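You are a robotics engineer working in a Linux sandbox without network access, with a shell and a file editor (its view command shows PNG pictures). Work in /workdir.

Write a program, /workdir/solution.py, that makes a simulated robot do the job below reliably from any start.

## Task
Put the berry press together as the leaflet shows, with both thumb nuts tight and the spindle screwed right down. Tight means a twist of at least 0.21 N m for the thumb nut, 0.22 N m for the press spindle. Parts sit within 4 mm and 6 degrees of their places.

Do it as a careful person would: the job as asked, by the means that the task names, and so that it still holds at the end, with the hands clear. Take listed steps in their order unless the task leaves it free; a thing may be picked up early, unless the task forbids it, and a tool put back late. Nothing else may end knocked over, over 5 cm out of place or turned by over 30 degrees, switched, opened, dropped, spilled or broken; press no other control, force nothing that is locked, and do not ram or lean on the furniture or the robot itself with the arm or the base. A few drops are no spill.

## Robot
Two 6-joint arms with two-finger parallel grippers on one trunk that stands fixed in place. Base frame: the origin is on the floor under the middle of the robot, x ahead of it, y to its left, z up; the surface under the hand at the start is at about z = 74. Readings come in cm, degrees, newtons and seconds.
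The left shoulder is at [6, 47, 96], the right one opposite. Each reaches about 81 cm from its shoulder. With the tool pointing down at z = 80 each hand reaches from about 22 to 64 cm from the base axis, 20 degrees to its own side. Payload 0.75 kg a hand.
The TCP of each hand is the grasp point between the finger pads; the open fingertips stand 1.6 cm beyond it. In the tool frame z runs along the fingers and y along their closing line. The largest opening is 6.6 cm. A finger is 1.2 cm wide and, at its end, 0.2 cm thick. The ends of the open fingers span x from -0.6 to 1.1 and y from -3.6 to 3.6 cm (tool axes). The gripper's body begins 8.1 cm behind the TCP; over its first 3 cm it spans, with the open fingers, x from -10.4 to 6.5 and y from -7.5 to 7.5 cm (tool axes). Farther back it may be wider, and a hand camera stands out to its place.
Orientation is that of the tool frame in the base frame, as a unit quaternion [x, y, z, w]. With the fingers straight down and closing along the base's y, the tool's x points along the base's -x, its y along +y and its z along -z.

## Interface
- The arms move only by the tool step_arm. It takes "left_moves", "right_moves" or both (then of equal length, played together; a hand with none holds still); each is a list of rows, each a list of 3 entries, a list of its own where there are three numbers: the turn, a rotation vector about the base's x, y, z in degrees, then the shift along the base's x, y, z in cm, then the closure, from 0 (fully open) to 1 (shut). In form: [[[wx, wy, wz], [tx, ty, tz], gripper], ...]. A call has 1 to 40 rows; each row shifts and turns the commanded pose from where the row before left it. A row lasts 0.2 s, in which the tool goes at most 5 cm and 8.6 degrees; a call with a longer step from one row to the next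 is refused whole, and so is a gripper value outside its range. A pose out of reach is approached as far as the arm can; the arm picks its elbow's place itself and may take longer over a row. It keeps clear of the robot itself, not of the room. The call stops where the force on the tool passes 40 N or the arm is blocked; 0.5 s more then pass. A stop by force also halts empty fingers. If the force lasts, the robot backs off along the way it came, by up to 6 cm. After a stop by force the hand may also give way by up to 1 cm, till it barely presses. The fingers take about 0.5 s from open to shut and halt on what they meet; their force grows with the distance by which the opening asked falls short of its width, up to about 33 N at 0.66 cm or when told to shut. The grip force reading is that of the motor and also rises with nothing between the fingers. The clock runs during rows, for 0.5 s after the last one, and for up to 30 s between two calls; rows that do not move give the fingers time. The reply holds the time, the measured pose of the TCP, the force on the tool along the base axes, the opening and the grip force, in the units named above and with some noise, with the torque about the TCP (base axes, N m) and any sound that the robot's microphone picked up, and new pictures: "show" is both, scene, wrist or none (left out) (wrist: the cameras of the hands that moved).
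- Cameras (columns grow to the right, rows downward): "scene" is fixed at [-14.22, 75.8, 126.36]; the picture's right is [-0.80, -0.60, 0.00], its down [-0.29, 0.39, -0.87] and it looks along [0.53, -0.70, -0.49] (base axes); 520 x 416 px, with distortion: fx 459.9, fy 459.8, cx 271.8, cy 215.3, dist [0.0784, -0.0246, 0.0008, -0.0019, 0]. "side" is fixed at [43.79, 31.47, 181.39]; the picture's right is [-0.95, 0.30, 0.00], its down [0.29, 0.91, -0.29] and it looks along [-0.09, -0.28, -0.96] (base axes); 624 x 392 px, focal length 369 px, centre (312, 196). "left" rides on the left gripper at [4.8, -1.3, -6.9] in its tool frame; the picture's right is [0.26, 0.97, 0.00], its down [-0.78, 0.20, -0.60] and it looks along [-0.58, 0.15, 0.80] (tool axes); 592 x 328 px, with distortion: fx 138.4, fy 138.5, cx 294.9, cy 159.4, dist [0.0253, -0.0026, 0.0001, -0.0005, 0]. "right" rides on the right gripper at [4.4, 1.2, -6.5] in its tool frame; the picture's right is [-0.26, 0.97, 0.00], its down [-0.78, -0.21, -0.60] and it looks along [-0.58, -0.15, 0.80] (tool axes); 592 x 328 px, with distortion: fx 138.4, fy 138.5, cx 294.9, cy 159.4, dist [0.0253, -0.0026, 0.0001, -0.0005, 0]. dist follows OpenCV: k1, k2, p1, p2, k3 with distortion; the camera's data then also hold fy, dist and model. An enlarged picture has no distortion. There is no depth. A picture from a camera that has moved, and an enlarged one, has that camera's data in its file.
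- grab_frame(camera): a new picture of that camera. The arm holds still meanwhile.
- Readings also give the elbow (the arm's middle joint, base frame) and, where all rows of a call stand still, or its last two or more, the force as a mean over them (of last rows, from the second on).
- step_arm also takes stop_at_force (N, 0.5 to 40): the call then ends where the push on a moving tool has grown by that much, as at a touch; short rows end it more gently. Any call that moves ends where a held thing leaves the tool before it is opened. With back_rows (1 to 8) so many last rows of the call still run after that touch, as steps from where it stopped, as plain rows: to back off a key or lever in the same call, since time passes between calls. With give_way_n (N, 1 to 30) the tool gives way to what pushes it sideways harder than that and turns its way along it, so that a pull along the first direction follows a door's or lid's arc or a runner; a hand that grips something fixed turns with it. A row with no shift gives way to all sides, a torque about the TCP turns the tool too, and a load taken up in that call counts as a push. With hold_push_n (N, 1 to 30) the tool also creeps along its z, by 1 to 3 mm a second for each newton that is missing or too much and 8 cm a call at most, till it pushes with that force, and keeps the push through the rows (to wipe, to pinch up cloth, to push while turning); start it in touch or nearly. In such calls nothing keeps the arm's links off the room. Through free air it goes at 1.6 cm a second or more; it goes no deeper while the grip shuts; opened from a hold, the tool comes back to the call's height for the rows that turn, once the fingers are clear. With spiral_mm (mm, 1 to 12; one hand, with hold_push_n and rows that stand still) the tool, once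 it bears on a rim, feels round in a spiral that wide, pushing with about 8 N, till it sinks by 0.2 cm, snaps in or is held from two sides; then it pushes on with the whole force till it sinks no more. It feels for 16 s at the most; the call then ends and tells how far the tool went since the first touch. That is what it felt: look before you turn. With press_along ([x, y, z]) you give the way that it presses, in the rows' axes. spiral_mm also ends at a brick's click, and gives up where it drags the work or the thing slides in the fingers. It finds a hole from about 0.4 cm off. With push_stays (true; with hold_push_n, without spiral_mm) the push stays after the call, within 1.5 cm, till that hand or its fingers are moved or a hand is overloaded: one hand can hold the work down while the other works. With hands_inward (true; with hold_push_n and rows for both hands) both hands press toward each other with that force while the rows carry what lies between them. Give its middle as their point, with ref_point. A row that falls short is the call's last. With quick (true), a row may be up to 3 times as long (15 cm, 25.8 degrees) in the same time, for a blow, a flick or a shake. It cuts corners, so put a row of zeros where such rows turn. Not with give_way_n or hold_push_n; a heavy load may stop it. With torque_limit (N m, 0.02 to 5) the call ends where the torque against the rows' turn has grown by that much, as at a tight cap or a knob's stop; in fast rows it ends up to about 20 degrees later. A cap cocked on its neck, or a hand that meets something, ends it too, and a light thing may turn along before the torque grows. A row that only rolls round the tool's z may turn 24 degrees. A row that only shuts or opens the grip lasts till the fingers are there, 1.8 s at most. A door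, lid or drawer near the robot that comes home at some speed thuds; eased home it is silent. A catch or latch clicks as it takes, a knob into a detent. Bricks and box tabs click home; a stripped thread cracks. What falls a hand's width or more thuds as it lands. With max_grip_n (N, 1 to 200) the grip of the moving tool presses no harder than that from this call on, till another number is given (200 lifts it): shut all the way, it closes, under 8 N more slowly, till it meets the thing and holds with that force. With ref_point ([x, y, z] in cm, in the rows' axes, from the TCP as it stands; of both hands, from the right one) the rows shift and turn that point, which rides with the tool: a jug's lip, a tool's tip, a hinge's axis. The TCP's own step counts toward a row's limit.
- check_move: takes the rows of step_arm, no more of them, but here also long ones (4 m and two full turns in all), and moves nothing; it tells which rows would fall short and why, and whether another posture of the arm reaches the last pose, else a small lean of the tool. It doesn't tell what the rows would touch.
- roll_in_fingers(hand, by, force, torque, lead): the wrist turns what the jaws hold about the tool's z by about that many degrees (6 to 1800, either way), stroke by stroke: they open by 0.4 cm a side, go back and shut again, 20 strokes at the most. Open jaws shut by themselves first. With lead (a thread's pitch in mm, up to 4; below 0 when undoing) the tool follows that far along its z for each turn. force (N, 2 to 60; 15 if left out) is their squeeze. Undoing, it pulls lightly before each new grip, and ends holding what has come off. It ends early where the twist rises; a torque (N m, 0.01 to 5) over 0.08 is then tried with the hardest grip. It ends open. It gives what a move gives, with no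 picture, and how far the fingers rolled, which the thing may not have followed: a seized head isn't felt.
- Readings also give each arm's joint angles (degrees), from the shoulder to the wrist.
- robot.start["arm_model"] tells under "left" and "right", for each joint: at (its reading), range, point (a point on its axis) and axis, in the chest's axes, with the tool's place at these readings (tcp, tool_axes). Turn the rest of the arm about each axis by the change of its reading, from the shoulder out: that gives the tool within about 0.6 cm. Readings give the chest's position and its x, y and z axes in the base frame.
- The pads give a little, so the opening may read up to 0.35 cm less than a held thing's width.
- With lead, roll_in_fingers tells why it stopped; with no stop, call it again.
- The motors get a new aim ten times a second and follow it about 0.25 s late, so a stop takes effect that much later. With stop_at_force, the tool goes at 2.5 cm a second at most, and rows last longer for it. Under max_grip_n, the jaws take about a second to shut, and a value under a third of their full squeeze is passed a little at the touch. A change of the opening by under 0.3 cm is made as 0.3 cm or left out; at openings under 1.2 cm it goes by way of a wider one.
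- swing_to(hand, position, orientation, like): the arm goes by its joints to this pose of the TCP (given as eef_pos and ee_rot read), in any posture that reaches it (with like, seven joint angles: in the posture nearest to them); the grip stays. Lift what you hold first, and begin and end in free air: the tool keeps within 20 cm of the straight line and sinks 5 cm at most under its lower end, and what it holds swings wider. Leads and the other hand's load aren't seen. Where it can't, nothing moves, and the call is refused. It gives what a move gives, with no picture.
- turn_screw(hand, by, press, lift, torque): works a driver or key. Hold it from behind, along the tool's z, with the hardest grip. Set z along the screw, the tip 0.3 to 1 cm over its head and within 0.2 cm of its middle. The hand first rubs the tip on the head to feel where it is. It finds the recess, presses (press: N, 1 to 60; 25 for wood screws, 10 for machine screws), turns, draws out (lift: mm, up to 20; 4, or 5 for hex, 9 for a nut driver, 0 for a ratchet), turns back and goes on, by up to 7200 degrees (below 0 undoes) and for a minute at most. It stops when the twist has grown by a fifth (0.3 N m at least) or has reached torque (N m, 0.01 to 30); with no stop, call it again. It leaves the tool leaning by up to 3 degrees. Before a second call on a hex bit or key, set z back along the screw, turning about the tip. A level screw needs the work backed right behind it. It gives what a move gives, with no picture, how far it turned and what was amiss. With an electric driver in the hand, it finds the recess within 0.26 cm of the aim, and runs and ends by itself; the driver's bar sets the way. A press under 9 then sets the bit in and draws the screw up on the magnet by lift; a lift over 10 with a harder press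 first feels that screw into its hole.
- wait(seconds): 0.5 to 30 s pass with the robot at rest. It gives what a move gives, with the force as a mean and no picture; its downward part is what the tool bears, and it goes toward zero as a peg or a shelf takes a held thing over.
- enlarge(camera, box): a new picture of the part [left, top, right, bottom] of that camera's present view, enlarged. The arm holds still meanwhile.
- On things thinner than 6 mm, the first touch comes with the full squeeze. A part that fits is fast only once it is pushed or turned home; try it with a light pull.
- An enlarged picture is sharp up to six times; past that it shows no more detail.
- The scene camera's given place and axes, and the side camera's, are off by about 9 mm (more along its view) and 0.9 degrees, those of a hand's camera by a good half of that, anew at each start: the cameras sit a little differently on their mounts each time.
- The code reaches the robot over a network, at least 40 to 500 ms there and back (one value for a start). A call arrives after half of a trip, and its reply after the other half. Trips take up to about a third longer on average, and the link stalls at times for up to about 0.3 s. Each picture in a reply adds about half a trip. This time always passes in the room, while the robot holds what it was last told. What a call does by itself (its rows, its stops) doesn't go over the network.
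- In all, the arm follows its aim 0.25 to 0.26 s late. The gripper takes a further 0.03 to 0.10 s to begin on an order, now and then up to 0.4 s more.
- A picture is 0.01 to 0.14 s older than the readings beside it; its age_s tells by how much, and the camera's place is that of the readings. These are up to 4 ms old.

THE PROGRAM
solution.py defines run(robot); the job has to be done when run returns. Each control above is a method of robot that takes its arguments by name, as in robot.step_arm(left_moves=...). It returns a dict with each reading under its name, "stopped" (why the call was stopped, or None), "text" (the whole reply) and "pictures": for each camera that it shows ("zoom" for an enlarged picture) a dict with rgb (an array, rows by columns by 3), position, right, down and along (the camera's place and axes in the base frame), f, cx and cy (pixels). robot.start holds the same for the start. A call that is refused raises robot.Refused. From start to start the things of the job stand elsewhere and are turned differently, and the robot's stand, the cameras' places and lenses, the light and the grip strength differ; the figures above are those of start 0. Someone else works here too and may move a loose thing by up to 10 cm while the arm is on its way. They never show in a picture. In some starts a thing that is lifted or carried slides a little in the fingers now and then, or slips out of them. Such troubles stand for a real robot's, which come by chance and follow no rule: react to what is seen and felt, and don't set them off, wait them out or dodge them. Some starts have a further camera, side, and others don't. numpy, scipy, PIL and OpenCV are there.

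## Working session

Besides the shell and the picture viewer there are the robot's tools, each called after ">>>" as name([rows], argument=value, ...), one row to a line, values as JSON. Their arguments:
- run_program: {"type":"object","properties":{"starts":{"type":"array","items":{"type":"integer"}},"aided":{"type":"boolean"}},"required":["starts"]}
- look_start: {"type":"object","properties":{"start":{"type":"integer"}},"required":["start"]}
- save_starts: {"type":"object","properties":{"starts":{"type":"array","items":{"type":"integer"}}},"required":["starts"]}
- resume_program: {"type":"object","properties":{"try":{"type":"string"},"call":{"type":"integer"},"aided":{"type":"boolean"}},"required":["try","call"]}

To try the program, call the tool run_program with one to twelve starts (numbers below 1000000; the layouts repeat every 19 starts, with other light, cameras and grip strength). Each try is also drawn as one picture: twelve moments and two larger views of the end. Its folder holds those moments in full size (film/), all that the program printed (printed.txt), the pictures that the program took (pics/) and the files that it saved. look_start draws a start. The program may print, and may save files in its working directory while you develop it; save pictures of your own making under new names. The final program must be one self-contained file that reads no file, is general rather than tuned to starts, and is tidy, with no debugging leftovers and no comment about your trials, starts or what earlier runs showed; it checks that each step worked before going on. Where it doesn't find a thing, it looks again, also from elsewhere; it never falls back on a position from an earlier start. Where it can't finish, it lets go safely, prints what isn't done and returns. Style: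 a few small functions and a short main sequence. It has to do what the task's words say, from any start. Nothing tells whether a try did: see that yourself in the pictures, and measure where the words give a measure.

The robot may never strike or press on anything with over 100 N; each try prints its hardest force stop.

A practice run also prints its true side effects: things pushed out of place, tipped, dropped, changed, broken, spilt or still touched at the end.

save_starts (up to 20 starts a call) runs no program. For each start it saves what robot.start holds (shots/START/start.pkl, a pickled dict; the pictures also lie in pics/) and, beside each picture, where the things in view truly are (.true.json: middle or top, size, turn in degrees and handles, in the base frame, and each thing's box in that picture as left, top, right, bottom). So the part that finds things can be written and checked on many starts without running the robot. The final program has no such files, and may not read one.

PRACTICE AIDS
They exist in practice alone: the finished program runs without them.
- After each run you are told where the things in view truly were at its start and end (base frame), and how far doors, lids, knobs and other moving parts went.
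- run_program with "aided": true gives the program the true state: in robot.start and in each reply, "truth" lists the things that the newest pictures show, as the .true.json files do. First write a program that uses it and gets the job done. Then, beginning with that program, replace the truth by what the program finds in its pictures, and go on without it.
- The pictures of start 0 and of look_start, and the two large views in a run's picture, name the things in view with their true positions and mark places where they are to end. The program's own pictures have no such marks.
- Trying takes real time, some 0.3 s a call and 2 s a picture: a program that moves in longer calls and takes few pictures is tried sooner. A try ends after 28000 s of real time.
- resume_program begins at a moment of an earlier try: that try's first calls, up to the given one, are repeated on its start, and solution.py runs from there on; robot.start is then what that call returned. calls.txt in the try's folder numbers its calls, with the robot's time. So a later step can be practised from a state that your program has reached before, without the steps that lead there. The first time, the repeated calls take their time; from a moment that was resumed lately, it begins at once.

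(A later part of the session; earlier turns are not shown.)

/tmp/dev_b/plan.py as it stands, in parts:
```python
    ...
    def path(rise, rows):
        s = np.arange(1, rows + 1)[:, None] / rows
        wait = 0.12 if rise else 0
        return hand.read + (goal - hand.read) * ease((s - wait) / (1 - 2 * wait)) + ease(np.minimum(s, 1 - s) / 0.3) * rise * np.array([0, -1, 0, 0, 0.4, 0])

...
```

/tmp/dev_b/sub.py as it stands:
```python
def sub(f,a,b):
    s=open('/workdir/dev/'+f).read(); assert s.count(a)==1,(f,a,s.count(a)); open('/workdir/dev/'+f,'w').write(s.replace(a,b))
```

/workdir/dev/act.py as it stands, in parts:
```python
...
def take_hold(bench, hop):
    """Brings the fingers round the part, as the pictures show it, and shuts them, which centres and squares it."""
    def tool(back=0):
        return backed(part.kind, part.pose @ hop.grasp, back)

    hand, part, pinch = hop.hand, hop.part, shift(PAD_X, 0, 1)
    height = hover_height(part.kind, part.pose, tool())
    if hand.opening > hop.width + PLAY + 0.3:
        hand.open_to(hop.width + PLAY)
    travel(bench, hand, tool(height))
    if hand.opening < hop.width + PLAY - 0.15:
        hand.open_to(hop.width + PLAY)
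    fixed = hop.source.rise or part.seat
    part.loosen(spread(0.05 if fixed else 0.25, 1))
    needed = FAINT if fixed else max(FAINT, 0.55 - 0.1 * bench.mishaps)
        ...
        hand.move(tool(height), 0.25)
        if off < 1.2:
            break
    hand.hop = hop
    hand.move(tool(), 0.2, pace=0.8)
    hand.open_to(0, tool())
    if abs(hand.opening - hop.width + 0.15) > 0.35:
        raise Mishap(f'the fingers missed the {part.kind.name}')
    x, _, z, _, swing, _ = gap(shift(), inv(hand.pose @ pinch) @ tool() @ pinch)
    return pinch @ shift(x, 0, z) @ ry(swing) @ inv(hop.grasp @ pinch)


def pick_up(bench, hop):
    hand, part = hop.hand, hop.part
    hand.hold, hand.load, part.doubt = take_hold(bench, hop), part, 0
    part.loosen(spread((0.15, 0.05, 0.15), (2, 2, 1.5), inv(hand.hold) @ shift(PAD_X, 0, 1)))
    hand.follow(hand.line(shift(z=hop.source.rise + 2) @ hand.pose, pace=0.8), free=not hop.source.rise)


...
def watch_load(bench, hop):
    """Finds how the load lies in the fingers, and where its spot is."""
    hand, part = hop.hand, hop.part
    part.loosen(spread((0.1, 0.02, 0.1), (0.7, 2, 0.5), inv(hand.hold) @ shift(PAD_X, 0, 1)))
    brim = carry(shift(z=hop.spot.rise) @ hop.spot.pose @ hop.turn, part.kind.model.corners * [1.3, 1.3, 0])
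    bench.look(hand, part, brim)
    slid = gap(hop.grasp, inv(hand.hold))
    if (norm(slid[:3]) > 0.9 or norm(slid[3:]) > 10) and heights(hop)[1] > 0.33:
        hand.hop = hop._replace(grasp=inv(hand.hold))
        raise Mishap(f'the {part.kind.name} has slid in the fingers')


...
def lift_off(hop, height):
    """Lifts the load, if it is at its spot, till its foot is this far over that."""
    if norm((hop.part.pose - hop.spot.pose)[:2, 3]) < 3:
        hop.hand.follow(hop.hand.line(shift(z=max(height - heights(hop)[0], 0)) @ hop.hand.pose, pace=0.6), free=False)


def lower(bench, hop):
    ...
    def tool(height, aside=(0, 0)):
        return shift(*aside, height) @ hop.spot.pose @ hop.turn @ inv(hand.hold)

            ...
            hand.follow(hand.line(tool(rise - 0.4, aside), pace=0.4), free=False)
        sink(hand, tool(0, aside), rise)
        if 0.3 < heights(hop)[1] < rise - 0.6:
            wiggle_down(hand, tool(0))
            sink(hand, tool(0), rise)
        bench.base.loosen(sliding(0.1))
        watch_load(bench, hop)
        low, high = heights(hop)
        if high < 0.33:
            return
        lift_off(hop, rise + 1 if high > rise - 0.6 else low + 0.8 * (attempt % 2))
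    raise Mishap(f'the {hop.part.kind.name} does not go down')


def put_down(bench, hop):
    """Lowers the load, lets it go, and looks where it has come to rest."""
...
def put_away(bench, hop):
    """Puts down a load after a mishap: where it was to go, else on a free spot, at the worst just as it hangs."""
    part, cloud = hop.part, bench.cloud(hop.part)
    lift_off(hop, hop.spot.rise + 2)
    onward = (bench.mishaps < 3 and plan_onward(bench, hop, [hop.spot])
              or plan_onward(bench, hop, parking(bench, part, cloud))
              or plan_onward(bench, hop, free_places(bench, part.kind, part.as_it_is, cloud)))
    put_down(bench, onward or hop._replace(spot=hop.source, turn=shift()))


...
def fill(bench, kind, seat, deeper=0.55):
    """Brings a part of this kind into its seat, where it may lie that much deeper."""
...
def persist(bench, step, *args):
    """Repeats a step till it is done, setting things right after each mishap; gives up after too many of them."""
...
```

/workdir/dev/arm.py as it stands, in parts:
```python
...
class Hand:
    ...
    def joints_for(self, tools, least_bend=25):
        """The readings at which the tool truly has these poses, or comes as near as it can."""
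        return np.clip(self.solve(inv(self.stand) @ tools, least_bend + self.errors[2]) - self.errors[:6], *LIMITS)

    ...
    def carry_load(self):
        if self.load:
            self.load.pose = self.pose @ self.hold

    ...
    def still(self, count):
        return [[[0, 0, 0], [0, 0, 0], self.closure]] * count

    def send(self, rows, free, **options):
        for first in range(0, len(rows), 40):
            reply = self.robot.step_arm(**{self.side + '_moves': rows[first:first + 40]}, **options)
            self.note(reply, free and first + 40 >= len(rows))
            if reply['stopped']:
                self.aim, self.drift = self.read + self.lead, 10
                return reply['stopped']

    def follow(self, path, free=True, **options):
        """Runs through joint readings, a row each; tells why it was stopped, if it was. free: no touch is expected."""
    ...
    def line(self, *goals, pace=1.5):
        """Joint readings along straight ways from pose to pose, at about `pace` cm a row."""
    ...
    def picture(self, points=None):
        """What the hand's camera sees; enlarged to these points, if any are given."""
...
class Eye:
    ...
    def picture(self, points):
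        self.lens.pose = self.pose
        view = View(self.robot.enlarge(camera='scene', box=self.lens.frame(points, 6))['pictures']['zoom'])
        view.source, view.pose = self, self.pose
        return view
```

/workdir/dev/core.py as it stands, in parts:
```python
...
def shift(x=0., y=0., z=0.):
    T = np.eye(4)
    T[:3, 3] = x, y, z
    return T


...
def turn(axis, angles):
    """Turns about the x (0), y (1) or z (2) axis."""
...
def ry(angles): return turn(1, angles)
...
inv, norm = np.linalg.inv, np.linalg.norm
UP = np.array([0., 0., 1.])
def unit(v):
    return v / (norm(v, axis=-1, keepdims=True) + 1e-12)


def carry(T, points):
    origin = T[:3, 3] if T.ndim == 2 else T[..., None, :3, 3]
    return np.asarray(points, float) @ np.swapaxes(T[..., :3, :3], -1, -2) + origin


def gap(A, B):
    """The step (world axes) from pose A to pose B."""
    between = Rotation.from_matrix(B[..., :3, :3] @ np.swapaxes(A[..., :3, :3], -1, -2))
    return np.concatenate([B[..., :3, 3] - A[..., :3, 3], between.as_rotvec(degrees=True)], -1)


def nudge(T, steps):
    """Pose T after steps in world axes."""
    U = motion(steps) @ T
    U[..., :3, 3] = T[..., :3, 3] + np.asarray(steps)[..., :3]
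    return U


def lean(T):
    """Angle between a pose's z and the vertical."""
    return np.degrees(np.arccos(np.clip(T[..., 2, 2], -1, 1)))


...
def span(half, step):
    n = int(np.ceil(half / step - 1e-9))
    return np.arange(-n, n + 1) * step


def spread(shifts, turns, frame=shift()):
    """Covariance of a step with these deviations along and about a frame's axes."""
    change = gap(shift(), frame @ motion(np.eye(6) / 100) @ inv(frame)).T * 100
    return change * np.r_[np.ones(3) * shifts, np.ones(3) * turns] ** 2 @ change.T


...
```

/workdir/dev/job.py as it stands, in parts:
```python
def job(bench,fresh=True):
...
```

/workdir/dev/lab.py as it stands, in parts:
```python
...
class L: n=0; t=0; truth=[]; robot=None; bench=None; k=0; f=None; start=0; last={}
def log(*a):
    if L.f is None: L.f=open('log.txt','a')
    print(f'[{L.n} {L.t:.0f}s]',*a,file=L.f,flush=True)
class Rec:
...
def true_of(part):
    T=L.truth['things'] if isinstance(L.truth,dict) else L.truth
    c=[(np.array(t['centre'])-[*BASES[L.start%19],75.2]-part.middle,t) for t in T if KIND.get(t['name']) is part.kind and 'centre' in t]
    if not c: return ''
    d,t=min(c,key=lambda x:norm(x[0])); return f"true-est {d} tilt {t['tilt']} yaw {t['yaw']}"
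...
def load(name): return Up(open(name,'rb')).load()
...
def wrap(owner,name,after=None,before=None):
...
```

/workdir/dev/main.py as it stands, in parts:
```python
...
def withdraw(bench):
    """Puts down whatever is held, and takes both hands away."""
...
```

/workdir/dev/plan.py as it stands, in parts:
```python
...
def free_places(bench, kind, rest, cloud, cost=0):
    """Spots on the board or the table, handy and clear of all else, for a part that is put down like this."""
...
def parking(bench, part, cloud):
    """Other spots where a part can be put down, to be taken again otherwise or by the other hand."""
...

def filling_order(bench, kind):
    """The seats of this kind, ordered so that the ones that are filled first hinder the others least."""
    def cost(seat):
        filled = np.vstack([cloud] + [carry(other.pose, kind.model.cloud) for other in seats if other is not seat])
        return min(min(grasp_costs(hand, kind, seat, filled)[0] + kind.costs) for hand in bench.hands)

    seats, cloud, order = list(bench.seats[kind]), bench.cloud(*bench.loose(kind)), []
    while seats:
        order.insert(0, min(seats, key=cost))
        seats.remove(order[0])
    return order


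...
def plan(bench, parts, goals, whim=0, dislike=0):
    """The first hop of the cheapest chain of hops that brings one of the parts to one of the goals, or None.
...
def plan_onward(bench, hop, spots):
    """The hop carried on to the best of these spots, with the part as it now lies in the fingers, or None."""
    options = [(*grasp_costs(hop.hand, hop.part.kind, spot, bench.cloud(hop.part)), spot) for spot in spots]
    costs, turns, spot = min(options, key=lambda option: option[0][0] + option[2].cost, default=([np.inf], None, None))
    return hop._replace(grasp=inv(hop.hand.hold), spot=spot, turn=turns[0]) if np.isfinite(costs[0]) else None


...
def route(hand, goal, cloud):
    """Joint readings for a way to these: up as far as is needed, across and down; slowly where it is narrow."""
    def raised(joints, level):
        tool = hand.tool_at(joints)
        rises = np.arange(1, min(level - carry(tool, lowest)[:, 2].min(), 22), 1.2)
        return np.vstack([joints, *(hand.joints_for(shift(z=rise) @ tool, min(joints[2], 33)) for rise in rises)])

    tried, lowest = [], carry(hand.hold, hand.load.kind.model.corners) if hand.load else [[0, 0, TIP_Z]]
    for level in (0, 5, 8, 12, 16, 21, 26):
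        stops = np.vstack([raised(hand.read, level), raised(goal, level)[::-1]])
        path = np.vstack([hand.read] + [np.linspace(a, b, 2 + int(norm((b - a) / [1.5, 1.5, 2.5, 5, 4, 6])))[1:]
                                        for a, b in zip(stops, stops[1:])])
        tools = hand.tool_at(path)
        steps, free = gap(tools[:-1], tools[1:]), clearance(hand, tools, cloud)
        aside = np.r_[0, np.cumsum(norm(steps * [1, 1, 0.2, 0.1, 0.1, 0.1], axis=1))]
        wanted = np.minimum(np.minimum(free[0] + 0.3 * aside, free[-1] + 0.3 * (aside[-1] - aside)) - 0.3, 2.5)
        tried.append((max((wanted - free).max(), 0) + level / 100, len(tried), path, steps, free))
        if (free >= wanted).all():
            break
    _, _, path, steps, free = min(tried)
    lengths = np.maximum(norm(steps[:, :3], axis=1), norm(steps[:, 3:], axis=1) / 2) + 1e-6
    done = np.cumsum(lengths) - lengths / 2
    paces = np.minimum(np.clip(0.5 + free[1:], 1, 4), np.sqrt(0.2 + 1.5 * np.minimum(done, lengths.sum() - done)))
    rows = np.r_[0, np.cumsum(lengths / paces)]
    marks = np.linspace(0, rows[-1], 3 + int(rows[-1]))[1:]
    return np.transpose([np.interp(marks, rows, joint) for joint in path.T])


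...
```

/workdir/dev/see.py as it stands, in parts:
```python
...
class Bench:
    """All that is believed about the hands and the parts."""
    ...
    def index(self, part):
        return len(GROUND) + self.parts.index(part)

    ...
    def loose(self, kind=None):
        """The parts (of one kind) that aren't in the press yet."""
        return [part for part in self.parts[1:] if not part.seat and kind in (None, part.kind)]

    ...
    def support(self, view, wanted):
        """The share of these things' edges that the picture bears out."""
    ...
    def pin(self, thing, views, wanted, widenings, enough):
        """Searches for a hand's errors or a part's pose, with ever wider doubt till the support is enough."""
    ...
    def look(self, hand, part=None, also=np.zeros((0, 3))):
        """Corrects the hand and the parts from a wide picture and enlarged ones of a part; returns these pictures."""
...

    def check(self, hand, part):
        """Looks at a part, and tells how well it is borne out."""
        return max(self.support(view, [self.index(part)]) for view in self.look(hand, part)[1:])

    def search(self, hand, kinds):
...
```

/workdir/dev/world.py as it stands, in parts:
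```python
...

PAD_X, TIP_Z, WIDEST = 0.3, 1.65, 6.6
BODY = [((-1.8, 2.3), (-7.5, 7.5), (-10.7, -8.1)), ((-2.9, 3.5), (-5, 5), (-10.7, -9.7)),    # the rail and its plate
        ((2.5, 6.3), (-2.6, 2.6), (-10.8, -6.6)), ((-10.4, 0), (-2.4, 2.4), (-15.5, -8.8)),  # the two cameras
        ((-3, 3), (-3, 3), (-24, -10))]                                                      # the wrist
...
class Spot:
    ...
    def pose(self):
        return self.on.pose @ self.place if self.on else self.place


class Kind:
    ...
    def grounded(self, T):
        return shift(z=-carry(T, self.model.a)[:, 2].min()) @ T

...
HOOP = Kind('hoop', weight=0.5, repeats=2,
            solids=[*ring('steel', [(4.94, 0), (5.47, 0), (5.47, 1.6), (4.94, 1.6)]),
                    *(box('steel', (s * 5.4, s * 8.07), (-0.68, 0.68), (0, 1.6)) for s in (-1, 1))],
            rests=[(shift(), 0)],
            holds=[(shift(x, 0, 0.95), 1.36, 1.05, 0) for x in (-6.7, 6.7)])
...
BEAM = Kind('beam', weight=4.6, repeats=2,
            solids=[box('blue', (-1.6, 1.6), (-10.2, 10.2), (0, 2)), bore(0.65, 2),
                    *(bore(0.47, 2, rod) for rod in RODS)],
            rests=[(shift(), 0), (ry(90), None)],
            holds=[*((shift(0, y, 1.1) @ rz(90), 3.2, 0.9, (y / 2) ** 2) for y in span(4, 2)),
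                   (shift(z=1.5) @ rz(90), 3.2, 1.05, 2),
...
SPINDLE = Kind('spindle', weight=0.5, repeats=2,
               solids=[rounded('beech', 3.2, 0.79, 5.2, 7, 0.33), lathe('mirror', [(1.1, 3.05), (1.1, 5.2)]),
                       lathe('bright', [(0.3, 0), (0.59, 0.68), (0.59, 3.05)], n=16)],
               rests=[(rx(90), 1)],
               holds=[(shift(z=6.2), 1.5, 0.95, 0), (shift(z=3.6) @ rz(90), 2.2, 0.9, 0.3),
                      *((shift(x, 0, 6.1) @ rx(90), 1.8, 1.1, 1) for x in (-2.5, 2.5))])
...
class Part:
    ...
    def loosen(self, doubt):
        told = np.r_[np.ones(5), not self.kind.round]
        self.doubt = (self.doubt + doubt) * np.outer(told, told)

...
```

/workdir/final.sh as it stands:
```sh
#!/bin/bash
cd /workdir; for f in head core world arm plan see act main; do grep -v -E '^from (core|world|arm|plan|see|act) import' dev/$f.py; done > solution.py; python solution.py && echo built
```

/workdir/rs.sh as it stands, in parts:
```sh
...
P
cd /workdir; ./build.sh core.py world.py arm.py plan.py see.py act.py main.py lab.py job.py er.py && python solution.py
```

View /tmp/m.png

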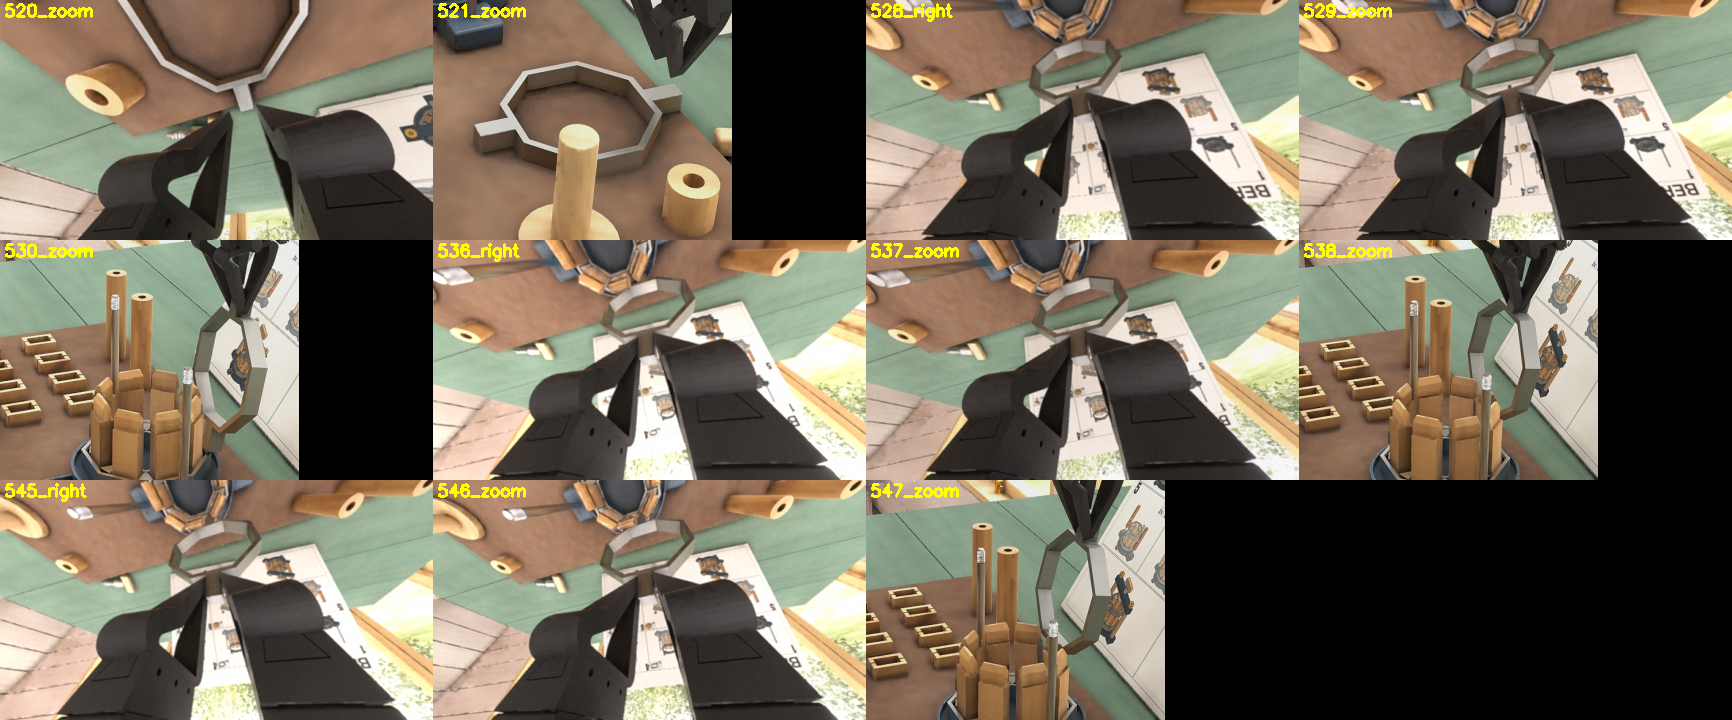

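```bash
cd /workdir/dev; python - <<'E'
from sub import sub
sub('see.py','''    def check(self, hand, part):
        """Looks at a part, and tells how well it is borne out."""
        return max(self.support(view, [self.index(part)]) for view in self.look(hand, part)[1:])
''','''    def check(self, hand, part, *also):
        """Looks at a part, and tells how well it is borne out."""
        return max(self.support(view, [self.index(part)]) for view in self.look(hand, part, *also)[1:])

    def find_swing(self, hand):
        """Seeks the load at all angles about the fingers' closing line. If none is borne out, the old one stays."""
        def assume(hold):
            hand.hold, part.doubt, part.stray = hold, 0, np.zeros(6)
            part.loosen(spread((0.3, 0.05, 0.3), (2, 5, 2), inv(hold) @ PINCH))
            hand.carry_load()

        part, fits = hand.load, [(0.45, hand.hold)]
        holds = PINCH @ ry(span(100, 10)) @ inv(PINCH) @ hand.hold
        views = [hand.picture(), self.eye.picture(np.vstack(carry(hand.pose @ holds, part.kind.model.corners)))]
        for hold in holds:
            assume(hold)
            fits.append((self.pin(part, views, [self.index(part)], [], 1), hand.hold))
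        assume(max(fits, key=lambda fit: fit[0])[1])
''')
sub('world.py','''PAD_X, TIP_Z, WIDEST = 0.3, 1.65, 6.6
''','''PAD_X, TIP_Z, WIDEST = 0.3, 1.65, 6.6
PINCH = shift(PAD_X, 0, 1)  # where the pads meet a part
''')
sub('act.py','''    hand, part, pinch = hop.hand, hop.part, shift(PAD_X, 0, 1)
''','''    hand, part = hop.hand, hop.part
''')
sub('act.py','''inv(hand.pose @ pinch) @ tool() @ pinch)
    return pinch @ shift(x, 0, z) @ ry(swing) @ inv(hop.grasp @ pinch)''','''inv(hand.pose @ PINCH) @ tool() @ PINCH)
    return PINCH @ shift(x, 0, z) @ ry(swing) @ inv(hop.grasp @ PINCH)''')
sub('act.py','(2, 2, 1.5), inv(hand.hold) @ shift(PAD_X, 0, 1)))','(2, 2, 1.5), inv(hand.hold) @ PINCH))')
sub('act.py','(0.7, 2, 0.5), inv(hand.hold) @ shift(PAD_X, 0, 1)))','(0.7, 2, 0.5), inv(hand.hold) @ PINCH))')
sub('act.py','''    bench.look(hand, part, brim)
''','''    if bench.check(hand, part, brim) < 0.42:
        bench.find_swing(hand)
''')
sub('act.py','''        if high < 0.33:
            return
''','''        cocked = rise and hop.part.kind is SPINDLE and lean(hop.part.pose) > 3 and attempt < 3
        if high < 0.33 and not cocked:
            return
''')
sub('act.py','''    part, cloud = hop.part, bench.cloud(hop.part)
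    lift_off(hop, hop.spot.rise + 2)
    onward = (bench.mishaps < 3 and plan_onward(bench, hop, [hop.spot])
              or plan_onward(bench, hop, parking(bench, part, cloud))
              or plan_onward(bench, hop, free_places(bench, part.kind, part.as_it_is, cloud)))
    put_down(bench, onward or hop._replace(spot=hop.source, turn=shift()))
''','''    lift_off(hop, hop.spot.rise + 2)
    plans = (plan_onward(bench, hop, spots) for spots in landings(bench, hop))
    put_down(bench, next(filter(None, plans), hop._replace(spot=hop.source, turn=shift())))
''')
sub('act.py','''    """Puts down a load after a mishap: where it was to go, else on a free spot, at the worst just as it hangs."""
''','''    """Puts down a load after a mishap; if no spot is found for it, where it came from."""
''')
sub('plan.py','''def filling_order(''','''def landings(bench, hop):
    """Sets of spots for a load after a mishap, best first: its goal, resting places, and places to let it tip over."""
    part, kind, cloud = hop.part, hop.part.kind, bench.cloud(hop.part)
    if bench.mishaps < 3:
        yield [hop.spot]
    yield parking(bench, part, cloud)
    righting = np.r_[0, 0, 0, lean(part.pose) * unit(np.cross(part.pose[:3, 2], UP))]
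    for share in (0.75, 0.55, 0.35, 0) if kind in (HOOP, BEAM) else [0]:
        yield free_places(bench, kind, kind.grounded(nudge(part.as_it_is, share * righting)), cloud)


def filling_order(''')
sub('plan.py','min(joints[2], 33))','min(joints[2], 42))')
sub('plan.py','''    rows = np.r_[0, np.cumsum(lengths / paces)]''','''    paces = np.minimum(paces, np.maximum(path[1:, 2] / 12 - 1.2, 1))  # friction reads as a great force in a long arm
    rows = np.r_[0, np.cumsum(lengths / paces)]''')
E
grep -n "shift(PAD_X, 0, 1)" *.py | grep -v "^o\|^t\|^e" ; cat > e51.py <<'E'
UNTIL='stave'
def loosen_once(r,pre,bench,hop):
    hand=hop.hand
    if hop.part.kind is HOOP and not getattr(L,'swung',0):
        L.swung=1; hand.follow(hand.line(shift(z=16)@hand.pose))
        hand.send(hand.still(10),True,max_grip_n=2); log('WEAK',hand.opening)
        hand.send(hand.still(5),True,max_grip_n=200); log('FIRM',hand.opening)
@guarded
def run(robot):
    wrap(None,'pick_up',loosen_once)
    wrap(Bench,'find_swing',lambda r,pre,b,h:log('SWING',gap(pre,h.hold),f'lean {lean(h.load.pose):.0f}',true_of(h.load)),lambda b,h:h.hold)
    wrap(None,'plan_onward',lambda r,pre,b,hop,spots:log('ONWARD',len(spots),*([r.spot.pose[:3,3],f'lean {lean(r.spot.pose):.0f} tilt {180-lean(r.spot.pose@r.turn@r.grasp):.0f}'] if r else ['NONE'])))
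    bench=Bench(Rec(robot))
    print('left:',job(bench))
    def once(bench):
        if getattr(L,'swung',0):
            hop=plan(bench,bench.loose(HOOP),bench.seats[HOOP]); print('again',bool(hop),[p.middle for p in bench.loose(HOOP)]); return True
        return fill(bench,HOOP,bench.seats[HOOP][0])
    bench.seats[HOOP][0].place=shift(z=8.38)
    global landings
    whole=landings
    landings=lambda b,h:list(whole(b,h))[1 if b.mishaps<3 else 0:]
    persist(bench,once)
    withdraw(bench)
E
cd ..; ./build.sh core.py world.py arm.py plan.py see.py act.py main.py lab.py job.py e51.py && python solution.py && echo ok
```

```text
world.py:63:PINCH = shift(PAD_X, 0, 1)  # where the pads meet a part
ok
```

```bash
cd /workdir; python - <<'E'
s=open('dev/e51.py').read()
s=s.replace("    def once(bench):","""    if L.start in (1009,1006):
        def stop(r,pre,b,hop):
            if hop.spot.on: print('beam over its seat, mishaps',b.mishaps); raise SystemExit
        wrap(None,'watch_load',stop)
        persist(bench,fill,BEAM,bench.seats[BEAM][0]); return
    def once(bench):""")
open('dev/e51.py','w').write(s)
E
./build.sh core.py world.py arm.py plan.py see.py act.py main.py lab.py job.py e51.py && python solution.py && echo ok
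```

```text
ok
```

>>> run_program(starts=[1004,20,26,1009,1006], aided=true)

```text
start 1004: the program ran to its end; ended at 217 s after 108 calls; force stops 0; side effects: press hoop on the floor; picture: runs/048_start1004/film.png
truly, at the start (base frame, cm): oak stave middle [37.5, 4.0, 79.3], turned -90.0 degrees; oak stave middle [37.5, 9.5, 79.3], turned -90.0 degrees; oak stave middle [37.5, 15.0, 79.3], turned -90.0 degrees; oak stave middle [37.5, 20.5, 79.3], turned -90.0 degrees; oak stave middle [44.5, 4.0, 79.3], turned -90.0 degrees; oak stave middle [44.5, 9.5, 79.3], turned -90.0 degrees; oak stave middle [44.5, 15.0, 79.3], turned -90.0 degrees; oak stave middle [44.5, 20.5, 79.3], turned -90.0 degrees; basket hoop middle [40.5, -33.5, 76.0], turned -90.0 degrees; press ram middle [41.0, -46.0, 79.9], turned -90.0 degrees; press beam middle [31.7, 10.3, 76.2], turned -90.0 degrees; hollow post middle [52.5, 7.0, 80.7], turned -90.0 degrees; hollow post middle [52.5, 15.0, 80.7], turned -90.0 degrees; thumb nut middle [28.0, -31.7, 76.0], turned -74.0 degrees; thumb nut middle [29.2, -41.5, 76.0], turned 101.0 degrees; press spindle middle [58.2, -43.4, 75.4], turned 153.0 degrees
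truly, at the end (base frame, cm): oak stave middle [37.5, 4.0, 79.3], turned -90.0 degrees; oak stave middle [37.5, 9.5, 79.3], turned -90.0 degrees; oak stave middle [37.5, 15.0, 79.3], turned -90.0 degrees; oak stave middle [37.5, 20.5, 79.3], turned -90.0 degrees; oak stave middle [44.5, 4.0, 79.3], turned -90.0 degrees; oak stave middle [44.5, 9.5, 79.3], turned -90.0 degrees; oak stave middle [44.5, 15.0, 79.3], turned -90.0 degrees; oak stave middle [44.5, 20.5, 79.3], turned -90.0 degrees; basket hoop middle [-25.3, -12.1, 3.3], turned -155.0 degrees; press ram middle [41.0, -46.0, 79.9], turned -90.0 degrees; press beam middle [31.7, 10.3, 76.2], turned -90.0 degrees; hollow post middle [52.5, 7.0, 80.7], turned -90.0 degrees; hollow post middle [52.5, 15.0, 80.7], turned -90.0 degrees; thumb nut middle [23.4, -29.7, 74.8], turned -140.0 degrees; thumb nut middle [29.2, -41.5, 76.0], turned 101.0 degrees; press spindle middle [58.2, -43.4, 75.4], turned 153.0 degrees
left: until
Trying again: the hoop slipped out of the fingers
CRASH ce
    hop=plan(bench,bench.loose(HOOP),bench.seats[HOOP]); print('again',bool(hop),[p.middle for p in bench.loose(HOOP)]); return True
  File "solution.py", line 2004, in g
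    r=f(*a,**k)
  File "solution.py", line 1020, in plan
    kind, spots, tables = parts[0].kind, [], []
                          ~~~~~^^^
IndexError: list index out of range

start 20: the program ran to its end; ended at 251 s after 134 calls; force stops 0; side effects: none; picture: runs/048_start20/film.png
truly, at the start (base frame, cm): oak stave middle [37.5, 19.0, 79.3], turned -90.0 degrees; oak stave middle [37.5, 24.5, 79.3], turned -90.0 degrees; oak stave middle [37.5, 30.0, 79.3], turned -90.0 degrees; oak stave middle [37.5, 35.5, 79.3], turned -90.0 degrees; oak stave middle [44.5, 19.0, 79.3], turned -90.0 degrees; oak stave middle [44.5, 24.5, 79.3], turned -90.0 degrees; oak stave middle [44.5, 30.0, 79.3], turned -90.0 degrees; oak stave middle [44.5, 35.5, 79.3], turned -90.0 degrees; basket hoop middle [40.5, -18.5, 76.0], turned -90.0 degrees; press ram middle [37.2, -30.8, 79.9], turned 46.0 degrees; press beam middle [30.2, 4.3, 76.2], turned -93.0 degrees; hollow post middle [52.5, 22.0, 80.7], turned -90.0 degrees; hollow post middle [52.5, 30.0, 80.7], turned -90.0 degrees; thumb nut middle [25.0, -12.4, 75.3], turned 88.0 degrees; thumb nut middle [24.6, -30.8, 75.0], turned -88.0 degrees; press spindle middle [46.2, -29.6, 76.3], turned 161.0 degrees
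truly, at the end (base frame, cm): oak stave middle [37.5, 19.0, 79.3], turned -90.0 degrees; oak stave middle [37.5, 24.5, 79.3], turned -90.0 degrees; oak stave middle [37.5, 30.0, 79.3], turned -90.0 degrees; oak stave middle [37.5, 35.5, 79.3], turned -90.0 degrees; oak stave middle [44.5, 19.0, 79.3], turned -90.0 degrees; oak stave middle [44.5, 24.5, 79.3], turned -90.0 degrees; oak stave middle [44.5, 30.0, 79.3], turned -90.0 degrees; oak stave middle [44.5, 35.5, 79.3], turned -90.0 degrees; basket hoop middle [41.9, -18.4, 76.0], turned -90.0 degrees; press ram middle [37.2, -30.8, 79.9], turned 46.0 degrees; press beam middle [29.3, 21.8, 76.2], turned -90.0 degrees; hollow post middle [52.5, 22.0, 80.7], turned -90.0 degrees; hollow post middle [52.5, 30.0, 80.7], turned -90.0 degrees; thumb nut middle [24.9, -12.4, 75.3], turned 88.0 degrees; thumb nut middle [24.6, -30.8, 75.0], turned -88.0 degrees; press spindle middle [46.1, -29.5, 76.3], turned 161.0 degrees
left: until
Trying again: the hoop slipped out of the fingers
again True [array([ -3.04, -20.43,   0.81])]

start 26: the program ran to its end; ended at 173 s after 99 calls; force stops 0; side effects: none; picture: runs/048_start26/film.png
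truly, at the start (base frame, cm): oak stave middle [37.5, 24.0, 79.3], turned -90.0 degrees; oak stave middle [37.5, 29.5, 79.3], turned -90.0 degrees; oak stave middle [37.5, 35.0, 79.3], turned -90.0 degrees; oak stave middle [37.5, 40.5, 79.3], turned -90.0 degrees; oak stave middle [44.5, 24.0, 79.3], turned -90.0 degrees; oak stave middle [44.5, 29.5, 79.3], turned -90.0 degrees; oak stave middle [44.5, 35.0, 79.3], turned -90.0 degrees; oak stave middle [44.5, 40.5, 79.3], turned -90.0 degrees; basket hoop middle [40.5, -13.5, 76.0], turned -90.0 degrees; press ram middle [27.3, -34.0, 79.5], turned -119.0 degrees; press beam middle [34.8, 47.0, 75.9], turned 172.0 degrees; hollow post middle [52.5, 27.0, 80.7], turned -90.0 degrees; hollow post middle [52.5, 35.0, 80.7], turned -90.0 degrees; thumb nut middle [28.9, -8.5, 76.0], turned -132.0 degrees; thumb nut middle [32.3, -22.9, 76.0], turned 45.0 degrees; press spindle middle [51.7, -23.7, 76.3], turned -147.0 degrees
truly, at the end (base frame, cm): oak stave middle [37.5, 24.0, 79.3], turned -90.0 degrees; oak stave middle [37.5, 29.5, 79.3], turned -90.0 degrees; oak stave middle [37.5, 35.0, 79.3], turned -90.0 degrees; oak stave middle [37.5, 40.5, 79.3], turned -90.0 degrees; oak stave middle [44.5, 24.0, 79.3], turned -90.0 degrees; oak stave middle [44.5, 29.5, 79.3], turned -90.0 degrees; oak stave middle [44.5, 35.0, 79.3], turned -90.0 degrees; oak stave middle [44.5, 40.5, 79.3], turned -90.0 degrees; basket hoop middle [54.7, -13.3, 76.7], turned -89.0 degrees; press ram middle [27.3, -34.0, 79.5], turned -119.0 degrees; press beam middle [34.8, 47.0, 75.9], turned 172.0 degrees; hollow post middle [52.5, 27.0, 80.7], turned -90.0 degrees; hollow post middle [52.5, 35.0, 80.7], turned -90.0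 degrees; thumb nut middle [28.9, -8.5, 76.0], turned -132.0 degrees; thumb nut middle [32.3, -22.9, 76.0], turned 45.0 degrees; press spindle middle [50.4, -19.2, 76.3], turned -146.0 degrees
left: until
Trying again: the hoop slipped out of the fingers
again True [array([  9.7 , -20.39,   1.45])]

start 1009: the program ran to its end; ended at 158 s after 101 calls; force stops 0; side effects: press beam is still touched; picture: runs/048_start1009/film.png
truly, at the start (base frame, cm): oak stave middle [42.5, 9.0, 79.3], turned -90.0 degrees; oak stave middle [42.5, 14.5, 79.3], turned -90.0 degrees; oak stave middle [42.5, 20.0, 79.3], turned -90.0 degrees; oak stave middle [42.5, 25.5, 79.3], turned -90.0 degrees; oak stave middle [49.5, 9.0, 79.3], turned -90.0 degrees; oak stave middle [49.5, 14.5, 79.3], turned -90.0 degrees; oak stave middle [49.5, 20.0, 79.3], turned -90.0 degrees; oak stave middle [49.5, 25.5, 79.3], turned -90.0 degrees; basket hoop middle [45.5, -28.5, 76.0], turned -90.0 degrees; press ram middle [40.8, -49.0, 79.5], turned -100.0 degrees; press beam middle [33.1, 11.7, 76.2], turned -81.0 degrees; hollow post middle [57.5, 12.0, 80.7], turned -90.0 degrees; hollow post middle [57.5, 20.0, 80.7], turned -90.0 degrees; thumb nut middle [29.9, -26.4, 75.1], turned -56.0 degrees; thumb nut middle [38.1, -39.9, 76.0], turned 164.0 degrees; press spindle middle [57.2, -38.2, 76.3], turned 89.0 degrees
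truly, at the end (base frame, cm): oak stave middle [42.5, 9.0, 79.3], turned -90.0 degrees; oak stave middle [42.5, 14.5, 79.3], turned -90.0 degrees; oak stave middle [42.5, 20.0, 79.3], turned -90.0 degrees; oak stave middle [42.5, 25.5, 79.3], turned -90.0 degrees; oak stave middle [49.5, 9.0, 79.3], turned -90.0 degrees; oak stave middle [49.5, 14.5, 79.3], turned -90.0 degrees; oak stave middle [49.5, 20.0, 79.3], turned -90.0 degrees; oak stave middle [49.5, 25.5, 79.3], turned -90.0 degrees; basket hoop middle [45.5, -28.5, 76.0], turned -90.0 degrees; press ram middle [40.8, -49.1, 79.5], turned -100.0 degrees; press beam middle [44.7, -10.5, 96.5], turned -92.0 degrees; hollow post middle [57.5, 12.0, 80.7], turned -90.0 degrees; hollow post middle [57.5, 20.0, 80.7], turned -90.0 degrees; thumb nut middle [29.9, -26.4, 75.1], turned -57.0 degrees; thumb nut middle [38.1, -39.9, 76.0], turned 164.0 degrees; press spindle middle [57.2, -38.1, 76.3], turned 89.0 degrees
left: until
beam over its seat, mishaps 0

start 1006: the program ran to its end; ended at 236 s after 155 calls; force stops 0; side effects: press beam is still touched; picture: runs/048_start1006/film.png
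truly, at the start (base frame, cm): oak stave middle [37.5, 9.0, 79.3], turned -90.0 degrees; oak stave middle [37.5, 14.5, 79.3], turned -90.0 degrees; oak stave middle [37.5, 20.0, 79.3], turned -90.0 degrees; oak stave middle [37.5, 25.5, 79.3], turned -90.0 degrees; oak stave middle [44.5, 9.0, 79.3], turned -90.0 degrees; oak stave middle [44.5, 14.5, 79.3], turned -90.0 degrees; oak stave middle [44.5, 20.0, 79.3], turned -90.0 degrees; oak stave middle [44.5, 25.5, 79.3], turned -90.0 degrees; basket hoop middle [40.5, -28.5, 76.0], turned -90.0 degrees; press ram middle [26.4, -44.5, 79.9], turned 178.0 degrees; press beam middle [23.2, 21.9, 75.6], turned -87.0 degrees; hollow post middle [52.5, 12.0, 80.7], turned -90.0 degrees; hollow post middle [52.5, 20.0, 80.7], turned -90.0 degrees; thumb nut middle [25.0, -32.4, 75.1], turned 59.0 degrees; thumb nut middle [33.2, -42.3, 76.0], turned 30.0 degrees; press spindle middle [46.8, -39.6, 76.3], turned 169.0 degrees
truly, at the end (base frame, cm): oak stave middle [37.5, 9.0, 79.3], turned -90.0 degrees; oak stave middle [37.5, 14.5, 79.3], turned -90.0 degrees; oak stave middle [37.5, 20.0, 79.3], turned -90.0 degrees; oak stave middle [37.5, 25.5, 79.3], turned -90.0 degrees; oak stave middle [44.5, 9.0, 79.3], turned -90.0 degrees; oak stave middle [44.5, 14.5, 79.3], turned -90.0 degrees; oak stave middle [44.5, 20.0, 79.3], turned -90.0 degrees; oak stave middle [44.5, 25.5, 79.3], turned -90.0 degrees; basket hoop middle [40.5, -28.5, 76.0], turned -90.0 degrees; press ram middle [26.4, -44.5, 79.9], turned 178.0 degrees; press beam middle [43.3, -9.8, 96.3], turned -90.0 degrees; hollow post middle [52.5, 12.0, 80.7], turned -90.0 degrees; hollow post middle [52.5, 20.0, 80.7], turned -90.0 degrees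; thumb nut middle [24.9, -32.4, 75.1], turned 59.0 degrees; thumb nut middle [33.2, -42.3, 76.0], turned 30.0 degrees; press spindle middle [46.7, -39.6, 76.3], turned 169.0 degrees
left: until
Trying again: the beam has slid in the fingers
beam over its seat, mishaps 1
```

```bash
cd /workdir; for s in 1004 20; do grep -B4 -A5 WEAK runs/048_start$s/log.txt | cut -c1-200; done
```

```text
[49 93s]   follow 3 miss [ 0.03  0.11 -0.12  0.33 -0.23 -0.13] F [  0.2  -0.  -10. ] M [0.11, -0.11, 0.02] lead [-1.27 -0.7 ] foot [ -4.51 -20.39   1.97]
[50 97s]   follow 11 miss [-0.17 -0.05 -0.17 -0.21  0.01 -0.04] F [ 1.7  1.1 -8.5] M [0.22, -0.09, -0.02] lead [-1.23 -0.86] foot [ -4.68 -20.45  17.8 ]
[51 99s] STOPPED stopped in row 4 (right hand): the held thing left the tool; the commanded pose is now the measured one
[51 99s] SOUND heard: thud
[51 99s] WEAK 0.0
[52 101s] FIRM 0.0
[53 105s] MISHAP the hoop slipped out of the fingers
[53 105s] FORGET hoop [-0.01 -0.04  9.18] true-est [-70.19   1.04 -81.08] tilt 28 yaw -155.0
[54 106s]   open 1.20 -> 1.22 F0.1 [ 0.03  0.08  0.16  0.23  0.12 -0.  ]
[55 108s]   follow 4 miss [ 0.07  0.11  0.36  0.23 -0.35  0.06] F [ 1.4  1.4 -5.1] M [0.25, -0.16, -0.02] lead [-1.19 -0.58]
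```

```bash
cd /workdir; python - <<'E'
s=open('dev/e51.py').read()
a=s.index("        L.swung=1;"); b=s.index("@guarded")
s=s[:a]+"""        L.swung=1; start=hand.pose; way=unit((hop.part.middle-start[:3,3])*[1,1,0]); top=np.radians({1004:75,20:55,26:70}.get(L.start,75))
        hand.send(hand.still(3),True,max_grip_n=3)
        arc=[shift(*way*14.3*(1-np.cos(a))+UP*(14.3*np.sin(a)-2))@start for a in np.linspace(0.15,top,20)]
        hand.follow(hand.joints_for(np.array(arc)),False,show='scene'); log('WEAK',hand.opening,true_of(hop.part))
        hand.send(hand.still(5),False,max_grip_n=200)
        hand.follow(hand.line(shift(z=4)@hand.pose),show='scene'); log('FIRM',hand.opening,true_of(hop.part))
"""+s[b:]
s=s.replace("hop=plan(bench,bench.loose(HOOP),bench.seats[HOOP]);","hop=bench.loose(HOOP) and plan(bench,bench.loose(HOOP),bench.seats[HOOP]);")
open('dev/e51.py','w').write(s)
E
./build.sh core.py world.py arm.py plan.py see.py act.py main.py lab.py job.py e51.py && python solution.py && echo ok
```

```text
ok
```

>>> run_program(starts=[1004,20,26], aided=true)

```text
start 1004: the program ran to its end; ended at 165 s after 82 calls; force stops 12, the hardest at 49 N; side effects: none; picture: runs/049_start1004/film.png
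truly, at the start (base frame, cm): oak stave middle [37.5, 4.0, 79.3], turned -90.0 degrees; oak stave middle [37.5, 9.5, 79.3], turned -90.0 degrees; oak stave middle [37.5, 15.0, 79.3], turned -90.0 degrees; oak stave middle [37.5, 20.5, 79.3], turned -90.0 degrees; oak stave middle [44.5, 4.0, 79.3], turned -90.0 degrees; oak stave middle [44.5, 9.5, 79.3], turned -90.0 degrees; oak stave middle [44.5, 15.0, 79.3], turned -90.0 degrees; oak stave middle [44.5, 20.5, 79.3], turned -90.0 degrees; basket hoop middle [40.5, -33.5, 76.0], turned -90.0 degrees; press ram middle [41.0, -46.0, 79.9], turned -90.0 degrees; press beam middle [31.7, 10.3, 76.2], turned -90.0 degrees; hollow post middle [52.5, 7.0, 80.7], turned -90.0 degrees; hollow post middle [52.5, 15.0, 80.7], turned -90.0 degrees; thumb nut middle [28.0, -31.7, 76.0], turned -74.0 degrees; thumb nut middle [29.2, -41.5, 76.0], turned 101.0 degrees; press spindle middle [58.2, -43.4, 75.4], turned 153.0 degrees
truly, at the end (base frame, cm): oak stave middle [37.5, 4.0, 79.3], turned -90.0 degrees; oak stave middle [37.5, 9.5, 79.3], turned -90.0 degrees; oak stave middle [37.5, 15.0, 79.3], turned -90.0 degrees; oak stave middle [37.5, 20.5, 79.3], turned -90.0 degrees; oak stave middle [44.5, 4.0, 79.3], turned -90.0 degrees; oak stave middle [44.5, 9.5, 79.3], turned -90.0 degrees; oak stave middle [44.5, 15.0, 79.3], turned -90.0 degrees; oak stave middle [44.5, 20.5, 79.3], turned -90.0 degrees; basket hoop middle [47.6, -33.2, 76.0], turned -61.0 degrees; press ram middle [41.0, -46.0, 79.9], turned -90.0 degrees; press beam middle [31.7, 10.3, 76.2], turned -90.0 degrees; hollow post middle [52.5, 7.0, 80.7], turned -90.0 degrees; hollow post middle [52.5, 15.0, 80.7], turned -90.0 degrees; thumb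 nut middle [28.0, -31.7, 76.0], turned -74.0 degrees; thumb nut middle [29.2, -41.5, 76.0], turned 101.0 degrees; press spindle middle [58.2, -43.4, 75.4], turned 153.0 degrees
left: until
Trying again: stopped in row 15 (right hand): the force on the tool passed its limit at 41 N (the readings are from after the stop); the commanded pose is now the measured one
Trying again: stopped in row 14 (right hand): the force on the tool passed its limit at 49 N (the readings are from after the stop); the commanded pose is now the measured one
Trying again: stopped in row 6 (right hand): the force on the tool passed its limit at 42 N (the readings are from after the stop); the commanded pose is now the measured one
Trying again: stopped in row 6 (right hand): the force on the tool passed its limit at 46 N (the readings are from after the stop); the commanded pose is now the measured one
Trying again: stopped in row 6 (right hand): the force on the tool passed its limit at 46 N (the readings are from after the stop); the commanded pose is now the measured one
Trying again: stopped in row 6 (right hand): the force on the tool passed its limit at 44 N (the readings are from after the stop); the commanded pose is now the measured one
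Trying again: stopped in row 6 (right hand): the force on the tool passed its limit at 43 N (the readings are from after the stop); the commanded pose is now the measured one
Trying again: stopped in row 6 (right hand): the force on the tool passed its limit at 43 N (the readings are from after the stop); the commanded pose is now the measured one
While withdrawing: stopped in row 6 (right hand): the force on the tool passed its limit at 44 N (the readings are from after the stop); the commanded pose is now the measured one
While withdrawing: stopped in row 6 (right hand): the force on the tool passed its limit at 48 N (the readings are from after the stop); the commanded pose is now the measured one
While withdrawing: stopped in row 6 (right hand): the force on the tool passed its limit at 45 N (the readings are from after the stop); the commanded pose is now the measured one
While withdrawing: stopped in row 6 (right hand): the force on the tool passed its limit at 46 N (the readings are from after the stop); the commanded pose is now the measured one

start 20: the program ran to its end; ended at 340 s after 175 calls; force stops 1, the hardest at 40 N; side effects: none; picture: runs/049_start20/film.png
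truly, at the start (base frame, cm): oak stave middle [37.5, 19.0, 79.3], turned -90.0 degrees; oak stave middle [37.5, 24.5, 79.3], turned -90.0 degrees; oak stave middle [37.5, 30.0, 79.3], turned -90.0 degrees; oak stave middle [37.5, 35.5, 79.3], turned -90.0 degrees; oak stave middle [44.5, 19.0, 79.3], turned -90.0 degrees; oak stave middle [44.5, 24.5, 79.3], turned -90.0 degrees; oak stave middle [44.5, 30.0, 79.3], turned -90.0 degrees; oak stave middle [44.5, 35.5, 79.3], turned -90.0 degrees; basket hoop middle [40.5, -18.5, 76.0], turned -90.0 degrees; press ram middle [37.2, -30.8, 79.9], turned 46.0 degrees; press beam middle [30.2, 4.3, 76.2], turned -93.0 degrees; hollow post middle [52.5, 22.0, 80.7], turned -90.0 degrees; hollow post middle [52.5, 30.0, 80.7], turned -90.0 degrees; thumb nut middle [25.0, -12.4, 75.3], turned 88.0 degrees; thumb nut middle [24.6, -30.8, 75.0], turned -88.0 degrees; press spindle middle [46.2, -29.6, 76.3], turned 161.0 degrees
truly, at the end (base frame, cm): oak stave middle [37.5, 19.1, 79.3], turned -90.0 degrees; oak stave middle [37.5, 24.6, 79.3], turned -90.0 degrees; oak stave middle [37.5, 30.1, 79.3], turned -90.0 degrees; oak stave middle [37.5, 35.6, 79.3], turned -90.0 degrees; oak stave middle [44.5, 19.1, 79.3], turned -90.0 degrees; oak stave middle [44.5, 24.6, 79.3], turned -90.0 degrees; oak stave middle [44.5, 30.1, 79.3], turned -90.0 degrees; oak stave middle [44.5, 35.6, 79.3], turned -90.0 degrees; basket hoop middle [38.9, -18.1, 76.0], turned -120.0 degrees; press ram middle [37.2, -30.7, 79.9], turned 46.0 degrees; press beam middle [29.3, 21.9, 76.2], turned -90.0 degrees; hollow post middle [52.5, 22.1, 80.7], turned -90.0 degrees; hollow post middle [52.5, 30.1, 80.7], turned -90.0 degrees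; thumb nut middle [24.9, -12.4, 75.2], turned 88.0 degrees; thumb nut middle [24.6, -30.8, 75.0], turned -87.0 degrees; press spindle middle [46.1, -29.5, 76.3], turned 161.0 degrees
Trying again: the beam lies otherwise than planned
left: until
Trying again: stopped in row 6 (right hand): the force on the tool passed its limit at 40 N (the readings are from after the stop); the commanded pose is now the measured one
Trying again: the hoop has slid in the fingers
again True [array([ -6.13, -20.11,   0.84])]

start 26: the program ran to its end; ended at 174 s after 107 calls; force stops 0; side effects: none; picture: runs/049_start26/film.png
truly, at the start (base frame, cm): oak stave middle [37.5, 24.0, 79.3], turned -90.0 degrees; oak stave middle [37.5, 29.5, 79.3], turned -90.0 degrees; oak stave middle [37.5, 35.0, 79.3], turned -90.0 degrees; oak stave middle [37.5, 40.5, 79.3], turned -90.0 degrees; oak stave middle [44.5, 24.0, 79.3], turned -90.0 degrees; oak stave middle [44.5, 29.5, 79.3], turned -90.0 degrees; oak stave middle [44.5, 35.0, 79.3], turned -90.0 degrees; oak stave middle [44.5, 40.5, 79.3], turned -90.0 degrees; basket hoop middle [40.5, -13.5, 76.0], turned -90.0 degrees; press ram middle [27.3, -34.0, 79.5], turned -119.0 degrees; press beam middle [34.8, 47.0, 75.9], turned 172.0 degrees; hollow post middle [52.5, 27.0, 80.7], turned -90.0 degrees; hollow post middle [52.5, 35.0, 80.7], turned -90.0 degrees; thumb nut middle [28.9, -8.5, 76.0], turned -132.0 degrees; thumb nut middle [32.3, -22.9, 76.0], turned 45.0 degrees; press spindle middle [51.7, -23.7, 76.3], turned -147.0 degrees
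truly, at the end (base frame, cm): oak stave middle [37.5, 24.0, 79.3], turned -90.0 degrees; oak stave middle [37.5, 29.5, 79.3], turned -90.0 degrees; oak stave middle [37.5, 35.0, 79.3], turned -90.0 degrees; oak stave middle [37.5, 40.5, 79.3], turned -90.0 degrees; oak stave middle [44.5, 24.0, 79.3], turned -90.0 degrees; oak stave middle [44.5, 29.5, 79.3], turned -90.0 degrees; oak stave middle [44.5, 35.0, 79.3], turned -90.0 degrees; oak stave middle [44.5, 40.5, 79.3], turned -90.0 degrees; basket hoop middle [39.3, -10.9, 76.0], turned -150.0 degrees; press ram middle [27.3, -34.0, 79.5], turned -119.0 degrees; press beam middle [34.8, 47.0, 75.9], turned 172.0 degrees; hollow post middle [52.5, 27.0, 80.7], turned -90.0 degrees; hollow post middle [52.5, 35.0, 80.7], turned -90.0 degrees; thumb nut middle [28.9, -8.5, 76.0], turned -132.0 degrees; thumb nut middle [32.3, -22.9, 76.0], turned 45.0 degrees; press spindle middle [51.8, -23.6, 76.3], turned -147.0 degrees
left: until
Trying again: the hoop has slid in the fingers
again True [array([ -5.75, -17.95,   0.83])]
```

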